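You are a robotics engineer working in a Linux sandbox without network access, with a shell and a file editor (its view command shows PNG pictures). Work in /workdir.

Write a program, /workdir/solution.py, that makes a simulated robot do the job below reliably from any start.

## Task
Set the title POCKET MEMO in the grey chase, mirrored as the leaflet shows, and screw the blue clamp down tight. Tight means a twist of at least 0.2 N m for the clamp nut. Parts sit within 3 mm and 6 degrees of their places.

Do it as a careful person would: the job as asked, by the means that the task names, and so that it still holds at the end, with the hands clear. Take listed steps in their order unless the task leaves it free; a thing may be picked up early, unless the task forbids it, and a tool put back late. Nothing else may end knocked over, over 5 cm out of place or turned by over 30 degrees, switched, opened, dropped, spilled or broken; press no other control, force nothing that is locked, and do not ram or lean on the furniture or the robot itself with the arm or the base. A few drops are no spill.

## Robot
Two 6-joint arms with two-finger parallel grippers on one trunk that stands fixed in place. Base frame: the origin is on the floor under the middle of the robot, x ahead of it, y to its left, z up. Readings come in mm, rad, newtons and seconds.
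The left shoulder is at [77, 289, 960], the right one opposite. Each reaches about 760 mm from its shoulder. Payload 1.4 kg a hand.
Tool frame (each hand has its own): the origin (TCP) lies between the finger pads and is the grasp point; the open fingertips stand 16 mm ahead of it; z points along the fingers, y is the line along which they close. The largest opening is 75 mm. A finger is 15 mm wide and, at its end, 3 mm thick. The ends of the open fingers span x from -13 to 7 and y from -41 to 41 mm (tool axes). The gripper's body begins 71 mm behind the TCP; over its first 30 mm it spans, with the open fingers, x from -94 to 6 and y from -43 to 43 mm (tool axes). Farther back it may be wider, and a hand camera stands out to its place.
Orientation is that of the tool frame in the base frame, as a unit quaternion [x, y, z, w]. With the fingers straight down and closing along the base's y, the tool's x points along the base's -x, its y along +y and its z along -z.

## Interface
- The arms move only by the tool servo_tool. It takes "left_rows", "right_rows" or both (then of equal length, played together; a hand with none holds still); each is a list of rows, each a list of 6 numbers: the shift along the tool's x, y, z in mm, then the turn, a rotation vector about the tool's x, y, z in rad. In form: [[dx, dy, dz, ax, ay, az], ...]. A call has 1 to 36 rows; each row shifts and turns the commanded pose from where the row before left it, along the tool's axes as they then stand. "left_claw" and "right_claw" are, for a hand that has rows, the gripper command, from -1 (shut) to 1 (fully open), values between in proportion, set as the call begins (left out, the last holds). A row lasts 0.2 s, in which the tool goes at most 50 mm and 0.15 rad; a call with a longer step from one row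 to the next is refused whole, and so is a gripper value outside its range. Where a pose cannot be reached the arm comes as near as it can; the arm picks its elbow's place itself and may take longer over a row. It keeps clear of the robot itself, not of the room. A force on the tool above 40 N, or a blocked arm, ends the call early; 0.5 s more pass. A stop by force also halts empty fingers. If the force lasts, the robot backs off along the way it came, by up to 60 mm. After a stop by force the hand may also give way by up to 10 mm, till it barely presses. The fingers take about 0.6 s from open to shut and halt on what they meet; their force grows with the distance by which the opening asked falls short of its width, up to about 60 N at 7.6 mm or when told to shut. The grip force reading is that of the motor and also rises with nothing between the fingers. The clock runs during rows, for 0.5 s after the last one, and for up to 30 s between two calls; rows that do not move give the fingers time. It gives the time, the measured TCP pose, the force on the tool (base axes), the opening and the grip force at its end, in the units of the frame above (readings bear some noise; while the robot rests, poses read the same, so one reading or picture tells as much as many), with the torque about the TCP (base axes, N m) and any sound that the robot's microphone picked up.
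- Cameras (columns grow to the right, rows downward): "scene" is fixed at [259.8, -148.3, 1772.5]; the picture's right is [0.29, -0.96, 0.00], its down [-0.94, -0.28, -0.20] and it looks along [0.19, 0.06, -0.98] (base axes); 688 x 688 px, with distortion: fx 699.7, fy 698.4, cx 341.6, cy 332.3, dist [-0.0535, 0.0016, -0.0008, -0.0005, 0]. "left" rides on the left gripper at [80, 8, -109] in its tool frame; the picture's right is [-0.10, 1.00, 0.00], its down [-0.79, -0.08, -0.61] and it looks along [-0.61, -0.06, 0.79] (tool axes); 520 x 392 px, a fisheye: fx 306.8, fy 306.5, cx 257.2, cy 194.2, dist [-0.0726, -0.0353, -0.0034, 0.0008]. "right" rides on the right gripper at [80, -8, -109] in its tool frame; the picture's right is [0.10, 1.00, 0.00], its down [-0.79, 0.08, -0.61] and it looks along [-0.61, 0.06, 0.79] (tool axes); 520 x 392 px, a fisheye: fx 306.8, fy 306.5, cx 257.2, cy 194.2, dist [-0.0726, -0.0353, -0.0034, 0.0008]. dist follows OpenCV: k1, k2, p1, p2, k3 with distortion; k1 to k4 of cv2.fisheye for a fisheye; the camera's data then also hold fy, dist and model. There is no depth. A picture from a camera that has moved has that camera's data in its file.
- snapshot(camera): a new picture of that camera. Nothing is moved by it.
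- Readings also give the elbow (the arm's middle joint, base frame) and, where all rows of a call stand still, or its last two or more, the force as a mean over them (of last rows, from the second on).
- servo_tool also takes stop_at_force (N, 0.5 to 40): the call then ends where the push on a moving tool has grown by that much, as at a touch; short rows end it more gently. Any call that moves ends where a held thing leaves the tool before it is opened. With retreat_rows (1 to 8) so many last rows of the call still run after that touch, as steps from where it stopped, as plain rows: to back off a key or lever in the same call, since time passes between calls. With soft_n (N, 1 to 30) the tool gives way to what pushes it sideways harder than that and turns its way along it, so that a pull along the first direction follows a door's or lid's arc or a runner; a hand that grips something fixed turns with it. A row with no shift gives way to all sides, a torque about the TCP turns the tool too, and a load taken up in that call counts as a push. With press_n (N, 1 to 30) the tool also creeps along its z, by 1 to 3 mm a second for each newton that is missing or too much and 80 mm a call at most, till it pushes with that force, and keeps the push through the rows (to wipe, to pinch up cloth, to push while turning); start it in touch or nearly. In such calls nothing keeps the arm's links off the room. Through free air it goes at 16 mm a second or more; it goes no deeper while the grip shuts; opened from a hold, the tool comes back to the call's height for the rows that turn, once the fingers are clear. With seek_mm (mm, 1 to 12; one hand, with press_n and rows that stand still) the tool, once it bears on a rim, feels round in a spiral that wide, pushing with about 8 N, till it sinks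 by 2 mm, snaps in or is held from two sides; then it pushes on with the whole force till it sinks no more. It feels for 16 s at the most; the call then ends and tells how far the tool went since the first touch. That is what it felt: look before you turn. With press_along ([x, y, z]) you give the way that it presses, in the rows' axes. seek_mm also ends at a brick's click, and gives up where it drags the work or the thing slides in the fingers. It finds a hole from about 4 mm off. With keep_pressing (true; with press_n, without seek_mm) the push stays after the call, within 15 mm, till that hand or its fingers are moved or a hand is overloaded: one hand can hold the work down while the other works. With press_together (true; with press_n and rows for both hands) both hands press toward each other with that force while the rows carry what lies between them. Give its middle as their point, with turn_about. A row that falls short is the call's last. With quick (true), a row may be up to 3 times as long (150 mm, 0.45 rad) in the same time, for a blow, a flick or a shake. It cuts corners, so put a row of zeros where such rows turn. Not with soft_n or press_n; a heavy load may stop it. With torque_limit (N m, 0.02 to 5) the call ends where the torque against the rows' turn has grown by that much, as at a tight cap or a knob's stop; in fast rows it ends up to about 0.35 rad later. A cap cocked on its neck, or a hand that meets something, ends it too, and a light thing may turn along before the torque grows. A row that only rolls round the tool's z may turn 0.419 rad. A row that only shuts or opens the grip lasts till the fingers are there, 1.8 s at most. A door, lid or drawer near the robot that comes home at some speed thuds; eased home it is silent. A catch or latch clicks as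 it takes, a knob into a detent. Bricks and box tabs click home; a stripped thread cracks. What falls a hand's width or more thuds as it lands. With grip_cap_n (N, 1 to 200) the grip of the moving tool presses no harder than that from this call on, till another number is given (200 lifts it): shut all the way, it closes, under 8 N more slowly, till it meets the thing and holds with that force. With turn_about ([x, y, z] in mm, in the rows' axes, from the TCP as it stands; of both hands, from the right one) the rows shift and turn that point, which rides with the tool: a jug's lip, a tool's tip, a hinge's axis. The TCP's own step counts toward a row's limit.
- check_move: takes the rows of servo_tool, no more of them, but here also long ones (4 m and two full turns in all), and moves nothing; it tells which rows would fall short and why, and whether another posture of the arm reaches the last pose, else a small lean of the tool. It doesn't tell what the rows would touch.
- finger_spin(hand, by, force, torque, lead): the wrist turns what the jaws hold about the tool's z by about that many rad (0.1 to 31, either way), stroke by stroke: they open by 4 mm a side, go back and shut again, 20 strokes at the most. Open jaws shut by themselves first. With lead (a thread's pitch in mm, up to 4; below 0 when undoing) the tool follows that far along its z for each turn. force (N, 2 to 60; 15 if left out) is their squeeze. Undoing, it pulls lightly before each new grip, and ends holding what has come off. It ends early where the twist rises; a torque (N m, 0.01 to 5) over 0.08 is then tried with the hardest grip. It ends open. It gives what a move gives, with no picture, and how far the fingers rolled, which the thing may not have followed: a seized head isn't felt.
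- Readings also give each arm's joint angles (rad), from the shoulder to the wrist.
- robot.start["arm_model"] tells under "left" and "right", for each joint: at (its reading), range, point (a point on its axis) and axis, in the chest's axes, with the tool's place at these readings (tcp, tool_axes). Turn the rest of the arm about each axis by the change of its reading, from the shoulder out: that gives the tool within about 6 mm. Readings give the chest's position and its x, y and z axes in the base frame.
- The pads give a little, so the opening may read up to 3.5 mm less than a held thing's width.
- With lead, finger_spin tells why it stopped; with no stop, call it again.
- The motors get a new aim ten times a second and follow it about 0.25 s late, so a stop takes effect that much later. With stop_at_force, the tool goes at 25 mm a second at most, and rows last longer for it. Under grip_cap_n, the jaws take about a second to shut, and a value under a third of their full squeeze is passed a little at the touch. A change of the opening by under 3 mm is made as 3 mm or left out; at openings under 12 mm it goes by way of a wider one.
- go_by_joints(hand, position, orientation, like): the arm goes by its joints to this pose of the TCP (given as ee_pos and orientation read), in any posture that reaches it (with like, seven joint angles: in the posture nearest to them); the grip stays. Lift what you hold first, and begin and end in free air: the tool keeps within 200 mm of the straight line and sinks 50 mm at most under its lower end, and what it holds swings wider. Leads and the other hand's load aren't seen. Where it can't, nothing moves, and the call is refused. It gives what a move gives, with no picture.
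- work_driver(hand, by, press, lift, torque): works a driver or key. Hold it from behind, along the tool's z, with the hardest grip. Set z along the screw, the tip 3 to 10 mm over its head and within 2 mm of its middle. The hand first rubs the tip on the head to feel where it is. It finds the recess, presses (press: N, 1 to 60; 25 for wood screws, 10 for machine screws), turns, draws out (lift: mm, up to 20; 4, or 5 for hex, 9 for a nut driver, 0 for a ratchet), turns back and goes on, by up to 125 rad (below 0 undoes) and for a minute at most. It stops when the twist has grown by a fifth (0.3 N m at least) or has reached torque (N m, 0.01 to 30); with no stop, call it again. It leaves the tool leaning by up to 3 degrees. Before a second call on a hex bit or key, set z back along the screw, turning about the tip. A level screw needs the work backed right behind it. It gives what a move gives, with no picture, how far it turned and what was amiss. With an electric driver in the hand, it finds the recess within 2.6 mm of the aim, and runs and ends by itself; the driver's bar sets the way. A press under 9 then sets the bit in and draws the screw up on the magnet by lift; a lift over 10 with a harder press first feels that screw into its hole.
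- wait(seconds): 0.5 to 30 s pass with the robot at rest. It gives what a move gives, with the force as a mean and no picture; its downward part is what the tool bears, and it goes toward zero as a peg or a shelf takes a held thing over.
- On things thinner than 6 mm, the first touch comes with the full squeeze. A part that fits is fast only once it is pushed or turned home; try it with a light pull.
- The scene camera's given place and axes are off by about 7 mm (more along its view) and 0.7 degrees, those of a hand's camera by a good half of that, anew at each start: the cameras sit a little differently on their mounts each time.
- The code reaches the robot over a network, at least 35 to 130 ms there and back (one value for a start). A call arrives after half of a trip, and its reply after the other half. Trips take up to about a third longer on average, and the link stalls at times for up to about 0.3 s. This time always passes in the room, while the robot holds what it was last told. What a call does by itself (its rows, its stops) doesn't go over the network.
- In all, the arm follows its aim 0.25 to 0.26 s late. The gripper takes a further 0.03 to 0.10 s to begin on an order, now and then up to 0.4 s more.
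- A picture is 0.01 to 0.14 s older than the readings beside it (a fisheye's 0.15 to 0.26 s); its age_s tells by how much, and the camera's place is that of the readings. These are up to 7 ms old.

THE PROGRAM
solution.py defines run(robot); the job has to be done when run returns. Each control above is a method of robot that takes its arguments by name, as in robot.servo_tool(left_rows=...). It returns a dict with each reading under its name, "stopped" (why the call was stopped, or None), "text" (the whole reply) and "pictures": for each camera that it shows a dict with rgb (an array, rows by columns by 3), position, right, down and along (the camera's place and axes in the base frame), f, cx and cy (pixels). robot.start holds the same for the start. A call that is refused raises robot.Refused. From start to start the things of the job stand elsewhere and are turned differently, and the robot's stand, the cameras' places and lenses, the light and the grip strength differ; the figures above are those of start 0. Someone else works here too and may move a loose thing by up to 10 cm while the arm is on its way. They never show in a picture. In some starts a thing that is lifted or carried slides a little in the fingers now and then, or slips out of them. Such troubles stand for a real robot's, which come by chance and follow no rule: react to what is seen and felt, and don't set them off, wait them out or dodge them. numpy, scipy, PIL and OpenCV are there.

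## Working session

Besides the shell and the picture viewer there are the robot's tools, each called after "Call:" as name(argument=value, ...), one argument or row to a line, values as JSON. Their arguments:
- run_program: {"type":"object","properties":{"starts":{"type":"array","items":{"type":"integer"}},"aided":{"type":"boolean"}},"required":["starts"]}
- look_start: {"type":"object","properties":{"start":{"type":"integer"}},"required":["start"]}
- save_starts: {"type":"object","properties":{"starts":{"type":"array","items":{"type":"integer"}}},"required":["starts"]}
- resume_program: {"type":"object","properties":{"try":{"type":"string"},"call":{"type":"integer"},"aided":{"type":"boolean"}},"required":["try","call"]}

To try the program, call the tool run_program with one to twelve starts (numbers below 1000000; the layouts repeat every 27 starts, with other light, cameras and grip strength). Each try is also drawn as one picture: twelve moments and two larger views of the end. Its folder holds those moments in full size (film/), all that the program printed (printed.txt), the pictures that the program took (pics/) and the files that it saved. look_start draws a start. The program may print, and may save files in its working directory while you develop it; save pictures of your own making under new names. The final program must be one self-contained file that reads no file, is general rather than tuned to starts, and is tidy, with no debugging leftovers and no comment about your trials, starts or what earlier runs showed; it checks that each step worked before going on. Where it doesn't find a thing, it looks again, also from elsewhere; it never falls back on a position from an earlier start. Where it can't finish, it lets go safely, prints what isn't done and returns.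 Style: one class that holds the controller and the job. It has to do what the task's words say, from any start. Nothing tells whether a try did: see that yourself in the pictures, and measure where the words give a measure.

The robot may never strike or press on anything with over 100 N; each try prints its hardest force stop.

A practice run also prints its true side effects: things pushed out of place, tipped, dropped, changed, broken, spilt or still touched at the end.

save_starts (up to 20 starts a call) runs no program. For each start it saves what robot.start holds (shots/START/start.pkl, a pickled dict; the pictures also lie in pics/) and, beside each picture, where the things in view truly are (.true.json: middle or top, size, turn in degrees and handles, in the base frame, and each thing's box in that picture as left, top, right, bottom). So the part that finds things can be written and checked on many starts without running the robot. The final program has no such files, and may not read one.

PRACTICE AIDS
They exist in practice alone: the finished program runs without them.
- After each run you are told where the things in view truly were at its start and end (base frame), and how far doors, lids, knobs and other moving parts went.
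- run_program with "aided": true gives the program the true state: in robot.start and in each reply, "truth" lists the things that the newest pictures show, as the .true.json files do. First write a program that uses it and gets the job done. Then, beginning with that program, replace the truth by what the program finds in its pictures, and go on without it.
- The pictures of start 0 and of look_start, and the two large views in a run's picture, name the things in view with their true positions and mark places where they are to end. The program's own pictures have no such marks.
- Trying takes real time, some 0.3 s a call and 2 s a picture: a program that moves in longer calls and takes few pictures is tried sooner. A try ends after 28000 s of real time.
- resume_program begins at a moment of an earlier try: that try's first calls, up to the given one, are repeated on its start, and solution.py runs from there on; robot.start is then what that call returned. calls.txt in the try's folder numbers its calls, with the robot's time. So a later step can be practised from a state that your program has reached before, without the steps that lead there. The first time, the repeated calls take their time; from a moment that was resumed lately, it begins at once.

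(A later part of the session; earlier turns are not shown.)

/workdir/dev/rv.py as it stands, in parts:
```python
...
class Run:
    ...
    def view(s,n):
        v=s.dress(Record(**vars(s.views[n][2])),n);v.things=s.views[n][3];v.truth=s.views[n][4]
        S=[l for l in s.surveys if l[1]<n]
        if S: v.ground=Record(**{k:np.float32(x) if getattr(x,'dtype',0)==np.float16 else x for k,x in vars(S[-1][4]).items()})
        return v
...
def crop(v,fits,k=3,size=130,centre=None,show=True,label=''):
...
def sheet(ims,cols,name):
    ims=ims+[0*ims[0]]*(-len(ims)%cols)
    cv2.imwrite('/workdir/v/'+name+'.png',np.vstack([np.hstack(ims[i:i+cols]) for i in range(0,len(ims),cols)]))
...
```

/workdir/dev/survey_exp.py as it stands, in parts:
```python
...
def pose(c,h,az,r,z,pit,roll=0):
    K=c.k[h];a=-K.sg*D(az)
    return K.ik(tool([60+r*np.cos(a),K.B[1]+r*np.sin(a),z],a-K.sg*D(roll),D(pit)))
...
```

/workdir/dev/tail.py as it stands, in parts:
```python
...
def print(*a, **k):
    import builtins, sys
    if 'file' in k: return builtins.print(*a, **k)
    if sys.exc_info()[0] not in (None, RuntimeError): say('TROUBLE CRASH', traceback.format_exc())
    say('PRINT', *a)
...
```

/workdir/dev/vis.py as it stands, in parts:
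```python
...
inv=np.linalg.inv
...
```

Call:
run_program(
  starts=[216,227,231,232,234,237,239],
  aided=true,
)

```text
start 216: the program ran to its end; ended at 3175 s after 1958 calls; force stops 0; side effects: none; picture: runs/036_start216/film.png
truly, at the start (base frame, mm): type chase middle [541.0, -64.0, 755.0], turned -88.0 degrees; letter p block middle [456.0, -72.0, 752.0], turned 122.0 degrees; letter o block middle [471.0, -311.0, 760.0], turned -76.0 degrees; letter c block middle [415.0, -364.0, 746.0], turned -179.0 degrees; letter k block middle [378.0, -1.0, 752.0], turned -11.0 degrees; letter e block middle [420.0, -54.0, 752.0], turned 92.0 degrees; letter t block middle [470.0, 31.0, 752.0], turned 121.0 degrees; type spacer middle [654.0, -19.0, 750.0], turned -44.0 degrees; letter m block middle [586.0, 178.0, 760.0], turned 72.0 degrees; letter e block middle [527.0, 92.0, 760.0], turned 169.0 degrees; letter m block middle [571.0, -353.0, 752.0], turned -98.0 degrees; letter o block middle [343.0, -65.0, 752.0], turned 138.0 degrees; type spacer middle [411.0, -118.0, 750.0], turned -115.0 degrees; line clamp middle [649.0, -115.0, 750.0], turned -121.0 degrees; clamp nut middle [556.0, -232.0, 755.0], turned 81.0 degrees; eraser middle [320.0, 483.0, 754.0], turned -90.0 degrees
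truly, at the end (base frame, mm): type chase middle [299.0, -4.0, 755.0], turned -117.0 degrees; letter p block middle [283.0, -69.0, 766.0], turned -117.0 degrees; letter o block middle [279.0, -6.0, 766.0], turned -117.0 degrees; letter c block middle [295.0, -45.0, 766.0], turned -117.0 degrees; letter k block middle [301.0, -34.0, 766.0], turned -117.0 degrees; letter e block middle [266.0, -32.0, 766.0], turned -117.0 degrees; letter t block middle [312.0, -12.0, 766.0], turned -117.0 degrees; type spacer middle [285.0, 4.0, 764.0], turned 63.0 degrees; letter m block middle [272.0, -20.0, 766.0], turned -117.0 degrees; letter e block middle [307.0, -23.0, 766.0], turned -117.0 degrees; letter m block middle [260.0, -44.0, 766.0], turned -117.0 degrees; letter o block middle [289.0, -57.0, 766.0], turned -117.0 degrees; type spacer middle [254.0, -56.0, 764.0], turned -117.0 degrees; line clamp middle [319.0, 31.0, 775.0], turned -122.0 degrees; clamp nut middle [556.0, -232.0, 755.0], turned 81.0 degrees; eraser middle [320.0, 483.0, 754.0], turned -90.0 degrees

start 227: the program ran to its end; ended at 3303 s after 2134 calls; force stops 0; side effects: none; picture: runs/036_start227/film.png
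truly, at the start (base frame, mm): type chase middle [457.0, -21.0, 755.0], turned -96.0 degrees; letter p block middle [602.0, -148.0, 752.0], turned 110.0 degrees; letter o block middle [340.0, -211.0, 752.0], turned 52.0 degrees; letter c block middle [504.0, -158.0, 760.0], turned -113.0 degrees; letter k block middle [540.0, 44.0, 752.0], turned -46.0 degrees; letter e block middle [376.0, 164.0, 752.0], turned -38.0 degrees; letter t block middle [579.0, -79.0, 752.0], turned -128.0 degrees; type spacer middle [560.0, -11.0, 750.0], turned 55.0 degrees; letter m block middle [441.0, 150.0, 760.0], turned -16.0 degrees; letter e block middle [488.0, 114.0, 760.0], turned -96.0 degrees; letter m block middle [526.0, -53.0, 752.0], turned 0.0 degrees; letter o block middle [601.0, -4.0, 752.0], turned -57.0 degrees; type spacer middle [425.0, 108.0, 758.0], turned 74.0 degrees; line clamp middle [334.0, -49.0, 750.0], turned -97.0 degrees; clamp nut middle [379.0, -126.0, 746.0], turned 21.0 degrees; letter f block middle [447.0, -268.0, 760.0], turned -90.0 degrees
truly, at the end (base frame, mm): type chase middle [342.0, 70.0, 755.0], turned 141.0 degrees; letter p block middle [281.0, 98.0, 766.0], turned 141.0 degrees; letter o block middle [291.0, 90.0, 766.0], turned 141.0 degrees; letter c block middle [302.0, 82.0, 766.0], turned 141.0 degrees; letter k block middle [312.0, 74.0, 766.0], turned 141.0 degrees; letter e block middle [321.0, 107.0, 766.0], turned 141.0 degrees; letter t block middle [332.0, 58.0, 766.0], turned 141.0 degrees; type spacer middle [352.0, 81.0, 764.0], turned -38.0 degrees; letter m block middle [310.0, 116.0, 766.0], turned 141.0 degrees; letter e block middle [322.0, 66.0, 766.0], turned 141.0 degrees; letter m block middle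 [331.0, 98.0, 766.0], turned 141.0 degrees; letter o block middle [343.0, 89.0, 766.0], turned 141.0 degrees; type spacer middle [300.0, 124.0, 764.0], turned 141.0 degrees; line clamp middle [373.0, 44.0, 775.0], turned 140.0 degrees; clamp nut middle [379.0, -126.0, 746.0], turned 21.0 degrees; paste cloth middle [450.0, 403.0, 760.0], its own corners [[384.0, 424.0, 745.0], [372.0, 309.0, 745.0], [479.0, 319.0, 746.0], [527.0, 439.0, 747.0]], 40% lying open

start 231: the program ran to its end; ended at 3315 s after 2074 calls; force stops 0; side effects: none; picture: runs/036_start231/film.png
truly, at the start (base frame, mm): type chase middle [465.0, -33.0, 755.0], turned -93.0 degrees; letter p block middle [348.0, 47.0, 752.0], turned 57.0 degrees; letter o block middle [564.0, 77.0, 752.0], turned -13.0 degrees; letter c block middle [588.0, -114.0, 752.0], turned -65.0 degrees; letter k block middle [610.0, 68.0, 752.0], turned 143.0 degrees; letter e block middle [535.0, -82.0, 752.0], turned 179.0 degrees; letter t block middle [460.0, 273.0, 748.0], turned 8.0 degrees; type spacer middle [642.0, -56.0, 750.0], turned 31.0 degrees; letter m block middle [328.0, 208.0, 752.0], turned -71.0 degrees; letter e block middle [475.0, -258.0, 760.0], turned -50.0 degrees; letter m block middle [311.0, -89.0, 752.0], turned 143.0 degrees; letter o block middle [360.0, 135.0, 752.0], turned -154.0 degrees; type spacer middle [381.0, -27.0, 750.0], turned 36.0 degrees; line clamp middle [564.0, -23.0, 750.0], turned -171.0 degrees; clamp nut middle [556.0, -214.0, 746.0], turned 157.0 degrees; type board middle [417.0, -244.0, 746.0], turned -74.0 degrees
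truly, at the end (base frame, mm): type chase middle [372.0, -117.0, 755.0], turned -161.0 degrees; letter p block middle [316.0, -153.0, 766.0], turned -161.0 degrees; letter o block middle [356.0, -105.0, 766.0], turned -160.0 degrees; letter c block middle [341.0, -145.0, 766.0], turned -161.0 degrees; letter k block middle [353.0, -140.0, 766.0], turned -161.0 degrees; letter e block middle [329.0, -115.0, 766.0], turned -160.0 degrees; letter t block middle [377.0, -132.0, 766.0], turned -161.0 degrees; type spacer middle [368.0, -102.0, 764.0], turned 20.0 degrees; letter m block middle [342.0, -110.0, 766.0], turned -160.0 degrees; letter e block middle [365.0, -135.0, 766.0], turned -161.0 degrees; letter m block middle [316.0, -119.0, 766.0], turned -160.0 degrees; letter o block middle [328.0, -149.0, 766.0], turned -161.0 degrees; type spacer middle [304.0, -124.0, 764.0], turned 20.0 degrees; line clamp middle [410.0, -104.0, 775.0], turned -161.0 degrees; clamp nut middle [556.0, -214.0, 746.0], turned 157.0 degrees; paste cloth middle [450.0, 403.0, 760.0], its own corners [[384.0, 424.0, 745.0], [372.0, 309.0, 745.0], [479.0, 319.0, 746.0], [527.0, 439.0, 747.0]], 40% lying open

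start 232: the program ran to its end; ended at 5146 s after 2903 calls; force stops 0; side effects: none; picture: runs/036_start232/film.png
truly, at the start (base frame, mm): type chase middle [423.0, -14.0, 755.0], turned -7.0 degrees; letter p block middle [455.0, -360.0, 760.0], turned -122.0 degrees; letter o block middle [573.0, -240.0, 752.0], turned -113.0 degrees; letter c block middle [576.0, -323.0, 752.0], turned 38.0 degrees; letter k block middle [592.0, -42.0, 752.0], turned -178.0 degrees; letter e block middle [620.0, 83.0, 752.0], turned 76.0 degrees; letter t block middle [429.0, 196.0, 760.0], turned 99.0 degrees; type spacer middle [406.0, -233.0, 758.0], turned -53.0 degrees; letter m block middle [388.0, -96.0, 752.0], turned -51.0 degrees; letter e block middle [667.0, -207.0, 752.0], turned 19.0 degrees; letter m block middle [335.0, -157.0, 752.0], turned 105.0 degrees; letter o block middle [646.0, -1.0, 752.0], turned 153.0 degrees; type spacer middle [538.0, -14.0, 750.0], turned -169.0 degrees; line clamp middle [452.0, -133.0, 750.0], turned -63.0 degrees; clamp nut middle [524.0, -172.0, 746.0], turned 59.0 degrees; letter r block middle [471.0, 135.0, 760.0], turned -86.0 degrees
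truly, at the end (base frame, mm): type chase middle [318.0, 62.0, 755.0], turned 137.0 degrees; letter p block middle [259.0, 94.0, 766.0], turned 137.0 degrees; letter o block middle [269.0, 85.0, 766.0], turned 137.0 degrees; letter c block middle [279.0, 76.0, 766.0], turned 137.0 degrees; letter k block middle [288.0, 67.0, 766.0], turned 137.0 degrees; letter e block middle [297.0, 59.0, 766.0], turned 137.0 degrees; letter t block middle [306.0, 50.0, 766.0], turned 137.0 degrees; type spacer middle [280.0, 118.0, 764.0], turned -43.0 degrees; letter m block middle [289.0, 110.0, 766.0], turned 137.0 degrees; letter e block middle [299.0, 100.0, 766.0], turned 137.0 degrees; letter m block middle [309.0, 91.0, 766.0], turned 137.0 degrees; letter o block middle [320.0, 81.0, 766.0], turned 137.0 degrees; type spacer middle [329.0, 73.0, 764.0], turned 137.0 degrees; line clamp middle [346.0, 35.0, 764.0], turned 137.0 degrees; clamp nut middle [359.0, 24.0, 765.0], turned -12.0 degrees; eraser middle [270.0, 483.0, 754.0], turned -90.0 degrees

start 234: the program ran to its end; ended at 3017 s after 1898 calls; force stops 0; side effects: none; picture: runs/036_start234/film.png
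truly, at the start (base frame, mm): type chase middle [468.0, -81.0, 755.0], turned -94.0 degrees; letter p block middle [637.0, 51.0, 752.0], turned -103.0 degrees; letter o block middle [498.0, -418.0, 752.0], turned -38.0 degrees; letter c block middle [367.0, 17.0, 752.0], turned -11.0 degrees; letter k block middle [560.0, 22.0, 752.0], turned 49.0 degrees; letter e block middle [370.0, -101.0, 752.0], turned 175.0 degrees; letter t block middle [376.0, 116.0, 752.0], turned 151.0 degrees; type spacer middle [514.0, -251.0, 758.0], turned 0.0 degrees; letter m block middle [316.0, 110.0, 752.0], turned 140.0 degrees; letter e block middle [399.0, -174.0, 752.0], turned -153.0 degrees; letter m block middle [344.0, -251.0, 752.0], turned 177.0 degrees; letter o block middle [389.0, -20.0, 752.0], turned 159.0 degrees; type spacer middle [324.0, -362.0, 750.0], turned -110.0 degrees; line clamp middle [580.0, -97.0, 750.0], turned -11.0 degrees; clamp nut middle [464.0, -256.0, 754.0], turned 176.0 degrees; letter r block middle [495.0, 130.0, 760.0], turned -90.0 degrees
truly, at the end (base frame, mm): type chase middle [378.0, -109.0, 755.0], turned -149.0 degrees; letter p block middle [330.0, -156.0, 766.0], turned -149.0 degrees; letter o block middle [361.0, -101.0, 766.0], turned -149.0 degrees; letter c block middle [353.0, -142.0, 766.0], turned -149.0 degrees; letter k block middle [364.0, -135.0, 766.0], turned -149.0 degrees; letter e block middle [375.0, -129.0, 766.0], turned -149.0 degrees; letter t block middle [385.0, -123.0, 766.0], turned -149.0 degrees; type spacer middle [371.0, -95.0, 764.0], turned 31.0 degrees; letter m block middle [348.0, -109.0, 766.0], turned -149.0 degrees; letter e block middle [336.0, -116.0, 766.0], turned -149.0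 degrees; letter m block middle [324.0, -123.0, 766.0], turned -149.0 degrees; letter o block middle [342.0, -149.0, 766.0], turned -149.0 degrees; type spacer middle [313.0, -129.0, 764.0], turned -149.0 degrees; line clamp middle [412.0, -88.0, 775.0], turned -148.0 degrees; clamp nut middle [464.0, -256.0, 754.0], turned 176.0 degrees; eraser middle [270.0, 483.0, 754.0], turned -90.0 degrees

start 237: the program did not end by itself; ended at 2321 s after 1563 calls; force stops 0; side effects: none; picture: runs/036_start237/film.png
truly, at the start (base frame, mm): type chase middle [465.0, 26.0, 755.0], turned -90.0 degrees; letter p block middle [525.0, -81.0, 752.0], turned -162.0 degrees; letter o block middle [652.0, -93.0, 752.0], turned 35.0 degrees; letter c block middle [340.0, -100.0, 752.0], turned 115.0 degrees; letter k block middle [640.0, 214.0, 752.0], turned -46.0 degrees; letter e block middle [547.0, 18.0, 752.0], turned 67.0 degrees; letter t block middle [360.0, 152.0, 752.0], turned -92.0 degrees; type spacer middle [366.0, -54.0, 750.0], turned 63.0 degrees; letter m block middle [597.0, -48.0, 752.0], turned 104.0 degrees; letter e block middle [463.0, -292.0, 752.0], turned 129.0 degrees; letter m block middle [387.0, 8.0, 752.0], turned 73.0 degrees; letter o block middle [654.0, 46.0, 752.0], turned 134.0 degrees; type spacer middle [504.0, -276.0, 750.0], turned -94.0 degrees; line clamp middle [570.0, 85.0, 750.0], turned 42.0 degrees; clamp nut middle [335.0, 33.0, 746.0], turned 22.0 degrees; letter f block middle [447.0, -218.0, 760.0], turned -90.0 degrees
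truly, at the end (base frame, mm): type chase middle [374.0, 113.0, 755.0], turned 160.0 degrees; letter p block middle [307.0, 120.0, 766.0], turned 160.0 degrees; letter o block middle [319.0, 115.0, 766.0], turned 160.0 degrees; letter c block middle [332.0, 111.0, 766.0], turned 160.0 degrees; letter k block middle [344.0, 106.0, 766.0], turned 160.0 degrees; letter e block middle [341.0, 141.0, 766.0], turned 160.0 degrees; letter t block middle [368.0, 98.0, 766.0], turned 160.0 degrees; type spacer middle [316.0, 150.0, 764.0], turned 160.0 degrees; letter m block middle [355.0, 137.0, 766.0], turned 160.0 degrees; letter e block middle [356.0, 102.0, 766.0], turned 160.0 degrees; letter m block middle [328.0, 145.0, 766.0], turned 160.0 degrees; letter o block middle [369.0, 131.0, 766.0], turned 160.0 degrees; type spacer middle [380.0, 127.0, 764.0], turned -20.0 degrees; line clamp middle [410.0, 100.0, 764.0], turned 161.0 degrees; clamp nut middle [427.0, 94.0, 771.0], turned 69.0 degrees; letter r block middle [495.0, 230.0, 760.0], turned -90.0 degrees

start 239: the program ran to its end; ended at 3299 s after 2135 calls; force stops 0; side effects: none; picture: runs/036_start239/film.png
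truly, at the start (base frame, mm): type chase middle [343.0, 96.0, 755.0], turned 178.0 degrees; letter p block middle [473.0, -309.0, 752.0], turned 107.0 degrees; letter o block middle [622.0, 120.0, 752.0], turned 110.0 degrees; letter c block middle [431.0, 16.0, 752.0], turned -146.0 degrees; letter k block middle [635.0, 179.0, 752.0], turned -2.0 degrees; letter e block middle [484.0, 43.0, 752.0], turned 47.0 degrees; letter t block middle [510.0, 0.0, 752.0], turned 6.0 degrees; type spacer middle [482.0, 89.0, 750.0], turned -58.0 degrees; letter m block middle [432.0, 279.0, 760.0], turned -165.0 degrees; letter e block middle [299.0, 186.0, 752.0], turned 132.0 degrees; letter m block middle [526.0, 37.0, 752.0], turned 156.0 degrees; letter o block middle [442.0, 177.0, 760.0], turned -58.0 degrees; type spacer middle [601.0, 53.0, 750.0], turned -34.0 degrees; line clamp middle [625.0, -87.0, 750.0], turned 74.0 degrees; clamp nut middle [520.0, 95.0, 746.0], turned 90.0 degrees; letter r block middle [495.0, 230.0, 760.0], turned -90.0 degrees
truly, at the end (base frame, mm): type chase middle [305.0, 68.0, 755.0], turned 137.0 degrees; letter p block middle [247.0, 101.0, 766.0], turned 137.0 degrees; letter o block middle [308.0, 88.0, 766.0], turned 137.0 degrees; letter c block middle [266.0, 83.0, 766.0], turned 137.0 degrees; letter k block middle [276.0, 74.0, 766.0], turned 137.0 degrees; letter e block middle [287.0, 107.0, 766.0], turned 137.0 degrees; letter t block middle [294.0, 57.0, 766.0], turned 137.0 degrees; type spacer middle [267.0, 125.0, 764.0], turned 137.0 degrees; letter m block middle [297.0, 98.0, 766.0], turned 137.0 degrees; letter e block middle [285.0, 66.0, 766.0], turned 137.0 degrees; letter m block middle [276.0, 116.0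, 766.0], turned 137.0 degrees; letter o block middle [256.0, 92.0, 766.0], turned 137.0 degrees; type spacer middle [316.0, 80.0, 764.0], turned -43.0 degrees; line clamp middle [333.0, 41.0, 775.0], turned 135.0 degrees; clamp nut middle [520.0, 95.0, 746.0], turned 90.0 degrees; paste cloth middle [450.0, 453.0, 760.0], its own corners [[384.0, 474.0, 745.0], [372.0, 359.0, 745.0], [479.0, 369.0, 746.0], [527.0, 489.0, 747.0]], 40% lying open
```

```bash
cd /workdir/runs; for s in 216 227 231 232 234 237 239; do echo "== $s"; grep "TROUBLE\|FAULT\|END\|rake" 036_start$s/dev.txt | cut -c1-110 | sed -E 's/ lastfit.*//; s/^ *[0-9]+ //; s/ +/ /g; s/TROUBLE //' | tr '\n' ';' | cut -c1-1100; echo; done
```

```text
== 216
p072 FAULT drop E;p073 the E has slipped out of the fingers;p131 FAULT drop spacer;p132 the spacer has slipped out of the fingers;p227 FAULT drop clamp;p228 the clamp has slipped out of the fingers;p256 the clamp is not where it was;p285 the fingers have missed the clamp;p314 the fingers have missed the clamp;p343 the fingers have missed the clamp;p373 the fingers have missed the clamp;p403 the fingers have missed the clamp;p432 the fingers have missed the clamp;p461 the fingers have missed the clamp;p489 the clamp is not where it was;p518 the fingers have missed the clamp;p546 the clamp is not where it was;p575 the fingers have missed the clamp;p604 the fingers have missed the clamp;p604 END real 4161 s cpu 848 calls 1958 [array([[ -7., -27., -14., -7., -10., -11.],;

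== 227
p095 FAULT drop T;p096 the T has slipped out of the fingers;p128 the block is not where it was;p202 FAULT drop M;p203 the M has slipped out of the fingers;p231 the block is not where it was;p264 stopped in row 8 (right hand): the held thing left the tool; the commanded pose is now th;p311 stopped in row 7 (left hand): the held thing left the tool; the commanded pose is now the ;p346 the hand doesn't get to the O;p410 FAULT drop clamp;p411 the clamp has slipped out of the fingers;p440 the fingers have missed the clamp;p469 the fingers have missed the clamp;p498 the fingers have missed the clamp;p527 the fingers have missed the clamp;p556 the fingers have missed the clamp;p585 the fingers have missed the clamp;p614 the fingers have missed the clamp;p644 the fingers have missed the clamp;p644 END real 4037 s cpu 694 calls 2134 [array([[ -8., -31., -11., -9., -4., -11.],;

== 231
p043 the O is not where it was;p119 the fingers have missed the block;p163 FAULT drop T;p164 the T has slipped out of the fingers;p206 the T is not where it was;p248 FAULT drop spacer;p249 the spacer has slipped out of the fingers;p340 FAULT drop clamp;p341 the clamp has slipped out of the fingers;p370 the fingers have missed the clamp;p400 the fingers have missed the clamp;p429 the fingers have missed the clamp;p458 the fingers have missed the clamp;p489 the fingers have missed the clamp;p517 the clamp is not where it was;p546 the fingers have missed the clamp;p575 the fingers have missed the clamp;p604 the fingers have missed the clamp;p632 the clamp is not where it was;p632 END real 4182 s cpu 842 calls 2074 [array([[ -7., -30., -10., -9., -10., -13.],;

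== 232
p067 the K is not where it was;p144 FAULT drop M;p145 the M has slipped out of the fingers;p213 FAULT drop O;p214 the O has slipped out of the fingers;p260 the clamp is not where it was;p312 FAULT drop nut;p313 the nut has slipped out of the fingers;p377 the nut doesn't go over the stud;p441 the nut doesn't go over the stud;p509 the nut doesn't go over the stud;p575 the nut doesn't go over the stud;p644 the nut doesn't go over the stud;p686 the nut is not in its seat;p722 the nut is not in its seat;p750 the nut is not in its seat;p778 the nut is not in its seat;p814 the nut is not in its seat;p851 the nut is not in its seat;p851 END real 6370 s cpu 859 calls 2903 [array([[ -8., -28., -15., -7., -9., -10.],;

== 234
p047 the O is not where it was;p100 FAULT drop K;p101 the K has slipped out of the fingers;p164 FAULT drop E;p165 the E has slipped out of the fingers;p243 FAULT drop clamp;p244 the clamp has slipped out of the fingers;p273 the fingers have missed the clamp;p302 the fingers have missed the clamp;p331 the fingers have missed the clamp;p360 the fingers have missed the clamp;p389 the fingers have missed the clamp;p418 the fingers have missed the clamp;p447 the fingers have missed the clamp;p476 the fingers have missed the clamp;p505 the fingers have missed the clamp;p534 the fingers have missed the clamp;p563 the fingers have missed the clamp;p592 the fingers have missed the clamp;p592 END real 3780 s cpu 733 calls 1898 [array([[ -8., -27., -11., -9., -11., -13.],;

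== 237
p081 FAULT drop K;p082 the K has slipped out of the fingers;p164 FAULT drop M;p165 the M has slipped out of the fingers;p257 FAULT drop nut;p258 the nut has slipped out of the fingers;p285 no hand gets at the nut;p312 no nut is in sight;p340 the nut is not where it was;p368 the nut is not where it was;p396 the nut is not where it was;p423 no nut is in sight;p451 the nut is not where it was;

== 239
p034 the chase is not where it was;p065 stopped in row 13 (left hand): the held thing left the tool; the commanded pose is now the;p113 stopped in row 8 (left hand): the held thing left the tool; the commanded pose is now the;p153 the C is not where it was;p217 FAULT drop T;p218 the T has slipped out of the fingers;p248 stopped in row 19 (left hand): the held thing left the tool; the commanded pose is now th;p331 stopped in row 8 (left hand): the held thing left the tool; the commanded pose is now the;p362 stopped in row 18 (left hand): the held thing left the tool; the commanded pose is now th;p401 FAULT drop O;p402 the O has slipped out of the fingers;p468 FAULT drop clamp;p469 the clamp has slipped out of the fingers;p498 the fingers have missed the clamp;p527 the fingers have missed the clamp;p556 the fingers have missed the clamp;p585 the fingers have missed the clamp;p614 the fingers have missed the clamp;p643 the fingers have missed the clamp;p643 END real 4055 s cpu 735 calls 2135 [array([[ -8., -33., -13., -9., -10., -12.],;
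```

```bash
cd /workdir/dev; ./d 036 234 271 302 | grep -v PRINT | head -24; echo; ./d 036 232 311 380 | grep -v "PRINT\|glide\|track chase" | head -50
```

```text
1434 p271 find_all call 990
1434 p271 fill clamp ======== call 990
1434 p271 take clamp right (409.8 -86.0 776.3 y-145.7 t18.0) tool (387.1 -100.1 798.3 y-148.2 t9.0) open 70 cost 2.1 call 990
1476 p272 track chase 0.42/1072 (377.3 -108.1 754.7 y-149.3 t0.1) T:cha [ 0.7 -0.9 0.3] y-149 t0
1479 p272 glide miss [0.5 -0.5 -0.2|-0.0 -0.1 -0.1]
1480 p273 track chase 0.46/1219 (376.8 -108.1 753.9 y-149.0 t0.2) T:cha [ 1.2 -0.9 1.1] y-149 t0
1482 p273 TROUBLE the fingers have missed the clamp lastfit 0.46/1219
1486 p273 glide miss [-0.0 -0.4 -0.4|-0.1 0.2 -0.0]
1567 p300 find_all call 1074
1567 p300 fill clamp ======== call 1074
1567 p300 take clamp right (410.8 -86.8 774.3 y-147.9 t22.4) tool (391.0 -99.3 799.2 y-147.7 t3.0) open 70 cost 1.4 call 1074
1609 p301 track chase 0.39/1216 (376.7 -108.3 753.6 y-149.3 t0.6) T:cha [ 1.3 -0.7 1.4] y-149 t0
1612 p301 glide miss [0.7 0.1 0.3|-0.1 0.1 -0.0]
1613 p302 track chase 0.42/1173 (377.1 -108.0 753.2 y-149.1 t0.6) T:cha [ 0.9 -1. 1.8] y-149 t0
1614 p302 TROUBLE the fingers have missed the clamp lastfit 0.42/1173
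1619 p302 glide miss [-0.4 -0.7 -0.9|-0.0 0.1 -0.0]

1788 p311 check_grip 0.67/49 w24.1 at [-0.9 -0. 12.8] pitch -0.2 T:nu [-0.1 2.2 1.4] y105 t0
1792 p312 check_grip 0.68/49 w24.1 at [-0.8 -0. 12.7] pitch -0.1 T:nu [0.1 0.5 1.6] y121 t0
1792 p312 sight [-55.9 2.3 56.1|-0.2 -0.4 0.2]
1792 p312 FAULT drop nut
1796 p313 TROUBLE the nut has slipped out of the fingers lastfit 0.46/804
1880 p340 find_all call 1263
1880 p340 fill nut ======== call 1263
1880 p340 take nut left (320.7 12.6 758.1 y8.1 t0.3) tool (319.7 10.4 772.4 y68.1 t3.0) open 46 cost 4.1 call 1263
1926 p343 check_grip 0.42/53 w24.7 at [ 5.3 0.1 12.7] pitch -6.9 T:nu [1. 0.7 1. ] y44 t179
1926 p343 put (326.5 192.2 760.3 y124.1 t3.2)
1932 p344 check_grip 0.46/53 w24.7 at [ 4.9 0.1 13.2] pitch -6.8 T:nu [-0.2 0.6 3.3] y100 t179
1940 p345 track nut 0.43/71 (323.9 193.4 746.3 y64.3 t0.1) T:nu [ 1.1 -0.4 -0.3] y99 t180
1940 p345 take nut left (323.9 193.4 746.3 y124.3 t0.0) tool (323.9 193.4 758.8 y124.3 t0.0) open 40 cost 0.0 call 1285
1944 p346 track nut 0.44/71 (323.2 193.1 746.1 y124.3 t0.1) T:nu [ 1.8 -0.1 -0.1] y99 t180
1947 p347 track nut 0.33/71 (323.5 193.5 746.2 y124.3 t0.1) T:nu [ 1.5 -0.5 -0.2] y99 t180
1952 p348 check_grip 0.30/49 w24.7 at [-0.2 -0. 12.1] pitch 0.0 T:nu [2.1 0.4 0.9] y100 t180
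1956 p349 check_grip 0.32/49 w24.7 at [-0.2 -0. 12.1] pitch 0.0 T:nu [2.4 0.4 1.3] y112 t180
1956 p349 sight [-56.5 2.8 57.8|0.6 0.0 0.4]
1959 p349 steer to [-57.9 0.5 25.5] lack [-1.3 -0.3 0.5]
1960 p350 check_grip 0.38/48 w24.7 at [-0.1 0.1 12.1] pitch -11.5 T:nu [ 2.7 -0.1 -0.3] y112 t180
1960 p350 sight [-55.8 1.4 24.8|0.1 -11.9 -0.2]
1963 p351 check_grip 0.39/48 w24.7 at [ 0.3 0.2 11.6] pitch -11.3 T:nu [ 2. -1.2 -2.1] y112 t179
1963 p351 sight [-54.9 0.9 56.1|0.4 -12.0 -0.2]
1966 p351 steer to [-57.9 0.5 25.5] lack [ 2.1 -0.8 -1. ]
1967 p352 check_grip 0.40/47 w24.7 at [ 0.7 0.2 11.1] pitch -11.3 T:nu [ 3.4 -1.5 -0.3] y112 t168
1967 p352 sight [-59.6 2.1 27.6|-0.4 0.3 0.2]
1972 p353 check_grip 0.40/47 w24.7 at [1.7 0.3 9.6] pitch -11.8 T:nu [ 3.4 -2.4 -3. ] y112 t168
1972 p353 sight [-57.9 2.2 59.1|-0.2 -0.3 0.2]
1974 p353 steer to [-57.9 0.5 25.5] lack [ 0. -1.1 -0.2]
1975 p354 check_grip 0.32/46 w24.7 at [1.7 0.3 9.6] pitch -11.8 T:nu [ 3.3 -2.5 -1.8] y111 t168
1975 p354 sight [-58.2 2.9 26.9|-0.1 0.1 -0.6]
1979 p355 check_grip 0.34/47 w24.7 at [1.7 0.3 9.6] pitch -11.8 T:nu [ 3.5 -2.5 -3. ] y111 t168
1979 p355 sight [-57.9 2.5 55.9|0.2 -0.1 -0.5]
1982 p355 steer to [-57.9 0.5 25.5] lack [-0.6 -1.2 -0.1]
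1983 p356 check_grip 0.32/46 w24.7 at [1.7 0.3 9.6] pitch -11.8 T:nu [ 3.7 -2.5 -1.5] y112 t168
1983 p356 sight [-57.3 2.5 26.7|-0.2 0.1 0.1]
2000 p356 SAYS servo_tool {'press_n': 4, 'seek_mm': 5} the left tool went since the first touch: [5.0, 7.4, -0.3]
2003 p357 check_grip 0.31/46 w24.7 at [1.7 0.3 9.6] pitch -11.8 T:nu [ 5. -1.3 -1.7] y113 t169
2003 p357 sight [-56.0 -6.2 26.3|-0.0 -0.6 1.1]
2006 p358 check_grip 0.32/46 w24.7 at [1.7 0.3 9.6] pitch -11.8 T:nu [ 3.7 -1.7 -2.6] y113 t169
2006 p358 sight [-57.1 -6.4 56.5|0.3 -0.2 1.2]
2008 p358 steer to [-57.9 0.5 57.5] lack [ 2.2 0.4 -1.5]
2009 p359 check_grip 0.34/47 w24.7 at [1.7 0.3 9.6] pitch -11.8 T:nu [ 3.4 -2.5 -3.2] y112 t168
2009 p359 sight [-59.8 1.7 59.1|0.3 0.4 0.0]
2012 p359 steer to [-57.9 0.5 25.5] lack [-1.3 -0.7 -0.3]
2013 p360 check_grip 0.31/46 w24.7 at [1.7 0.3 9.6] pitch -11.8 T:nu [ 3.9 -2.1 -1.6] y112 t168
2013 p360 sight [-56.7 1.4 26.8|0.1 0.2 0.3]
2030 p360 SAYS servo_tool {'press_n': 4, 'seek_mm': 5} the left tool went since the first touch: [4.5, 7.6, -0.5]
2033 p361 check_grip 0.32/46 w24.7 at [1.7 0.3 9.6] pitch -11.8 T:nu [ 4.2 -1.5 -2.6] y112 t170
2033 p361 sight [-54.7 -7.1 26.2|0.4 -1.4 0.1]
```

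```bash
cd /workdir/dev; python3 - <<'EOF'
from rv import *
R=Run('036_start234');ims=[]
for n in (272,273,302):
    v=R.view(n);c=[t for t in v.things if t.kind=='clamp'][0];ims.append(crop(v,[c],2,200,label=str(n)))
    print(n,[(t['centre'],t['yaw'],t['tilt']) for t in v.truth if t['name']=='line clamp'],c.pose[:3,3],(inv(v.things[0].pose)@v.tool)[:3,3])
R=Run('036_start232')
for n in (345,347,349):
    v=R.view(n);ims.append(crop(v,R.fits[n][:1],5,80,label=str(n),show=False))
print([(t['centre'],t['yaw'],t['tilt']) for t in R.view(851).truth if t['name']=='clamp nut'], [(t['centre'],t['yaw'],t['tilt']) for t in R.view(686).truth if t['name']=='clamp nut'])
sheet(ims,3,'r')
EOF
./d 036 232 684 687 | grep -v glide | tail -12;  ./d 036 232 720 722 | grep -v glide | tail -9; sed -n 1022,1030p ../runs/036_start234/calls.txt | cut -c1-200
```

```text
272 [([411.0, -86.0, 776.0], -145.0, 19)] [409.84 -85.98 776.3 ] [-14.19  -2.53  84.38]
273 [([411.0, -86.0, 776.0], -145.0, 19)] [410.56 -85.33 777.88] [-13.52  -3.14  45.18]
302 [([412.0, -88.0, 775.0], -148.0, 22)] [410.61 -86.6  774.88] [-15.71  -0.9   45.7 ]
[([359.0, 24.0, 765.0], -12.0, 180)] [([359.0, 23.0, 765.0], 123.0, 180)]
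4215 p684 check_grip 0.42/48 w24.1 at [ 0.5 0.2 13.8] pitch -2.7 T:nu [1. 0.5 1.7] y121 t178
4215 p684 track chase 0.41/818 (317.1 60.9 752.6 y137.2 t0.2) T:cha [0.9 1.1 2.4] y137 t0
4215 p684 sight [-56.1 0.4 11.7|-1.6 -1.1 -1.3]
4218 p684 steer to [-56.5 0. 15.2] lack [-0.1 1. -1.4]
4224 p685 track chase 0.44/775 (318.1 61.7 753.6 y136.9 t0.5) T:cha [-0.1 0.3 1.4] y137 t0
4224 p685 track nut 0.40/71 (357.1 24.7 770.9 y136.9 t0.5) T:nu [ 1.9 -1.7 -5.9] y123 t180
4224 p685 confirm nut OFF [2.6 0.3 -0.1|0.0 0.0 0.0]
4224 p685 screw_down ======== call 2415
4231 p686 track chase 0.41/1537 (317.7 63.6 754.0 y136.9 t0.2) T:cha [ 0.3 -1.6 1. ] y137 t0
4231 p686 track nut 0.40/71 (357.2 21.4 770.7 y136.9 t0.1) T:nu [ 1.8 1.6 -5.7] y123 t180
4231 p686 TROUBLE the nut is not in its seat lastfit 0.40/71
4231 p686 PRINT Looking again: the nut is not in its seat
4419 p720 steer to [-56.5 0. 15.2] lack [ 1.7 1.2 -2.2]
4425 p721 track chase 0.48/649 (317.5 61.7 753.8 y137.0 t0.3) T:cha [0.5 0.3 1.2] y137 t0
4425 p721 track nut 0.42/71 (357.7 24.4 770.9 y137.0 t0.3) T:nu [ 1.3 -1.4 -5.9] y-162 t180
4425 p721 confirm nut OFF [1.7 -0.2 -0.1|0.0 0.0 0.0]
4425 p721 screw_down ======== call 2523
4432 p722 track chase 0.42/1540 (317.6 63.6 753.9 y136.9 t0.3) T:cha [ 0.4 -1.6 1.1] y137 t0
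4432 p722 track nut 0.38/71 (357.2 21.7 770.6 y136.9 t0.2) T:nu [ 1.8 1.3 -5.6] y-162 t180
4432 p722 TROUBLE the nut is not in its seat lastfit 0.38/71
4432 p722 PRINT Looking again: the nut is not in its seat
1022 1515.4 s snapshot
1023 1517.4 s servo_tool
1024 1518.5 s wait
1025 1519.7 s wait
1026 1519.8 s snapshot
1027 1519.9 s snapshot
1028 1521.7 s servo_tool
1029 1522.8 s wait
1030 1523.0 s snapshot
```

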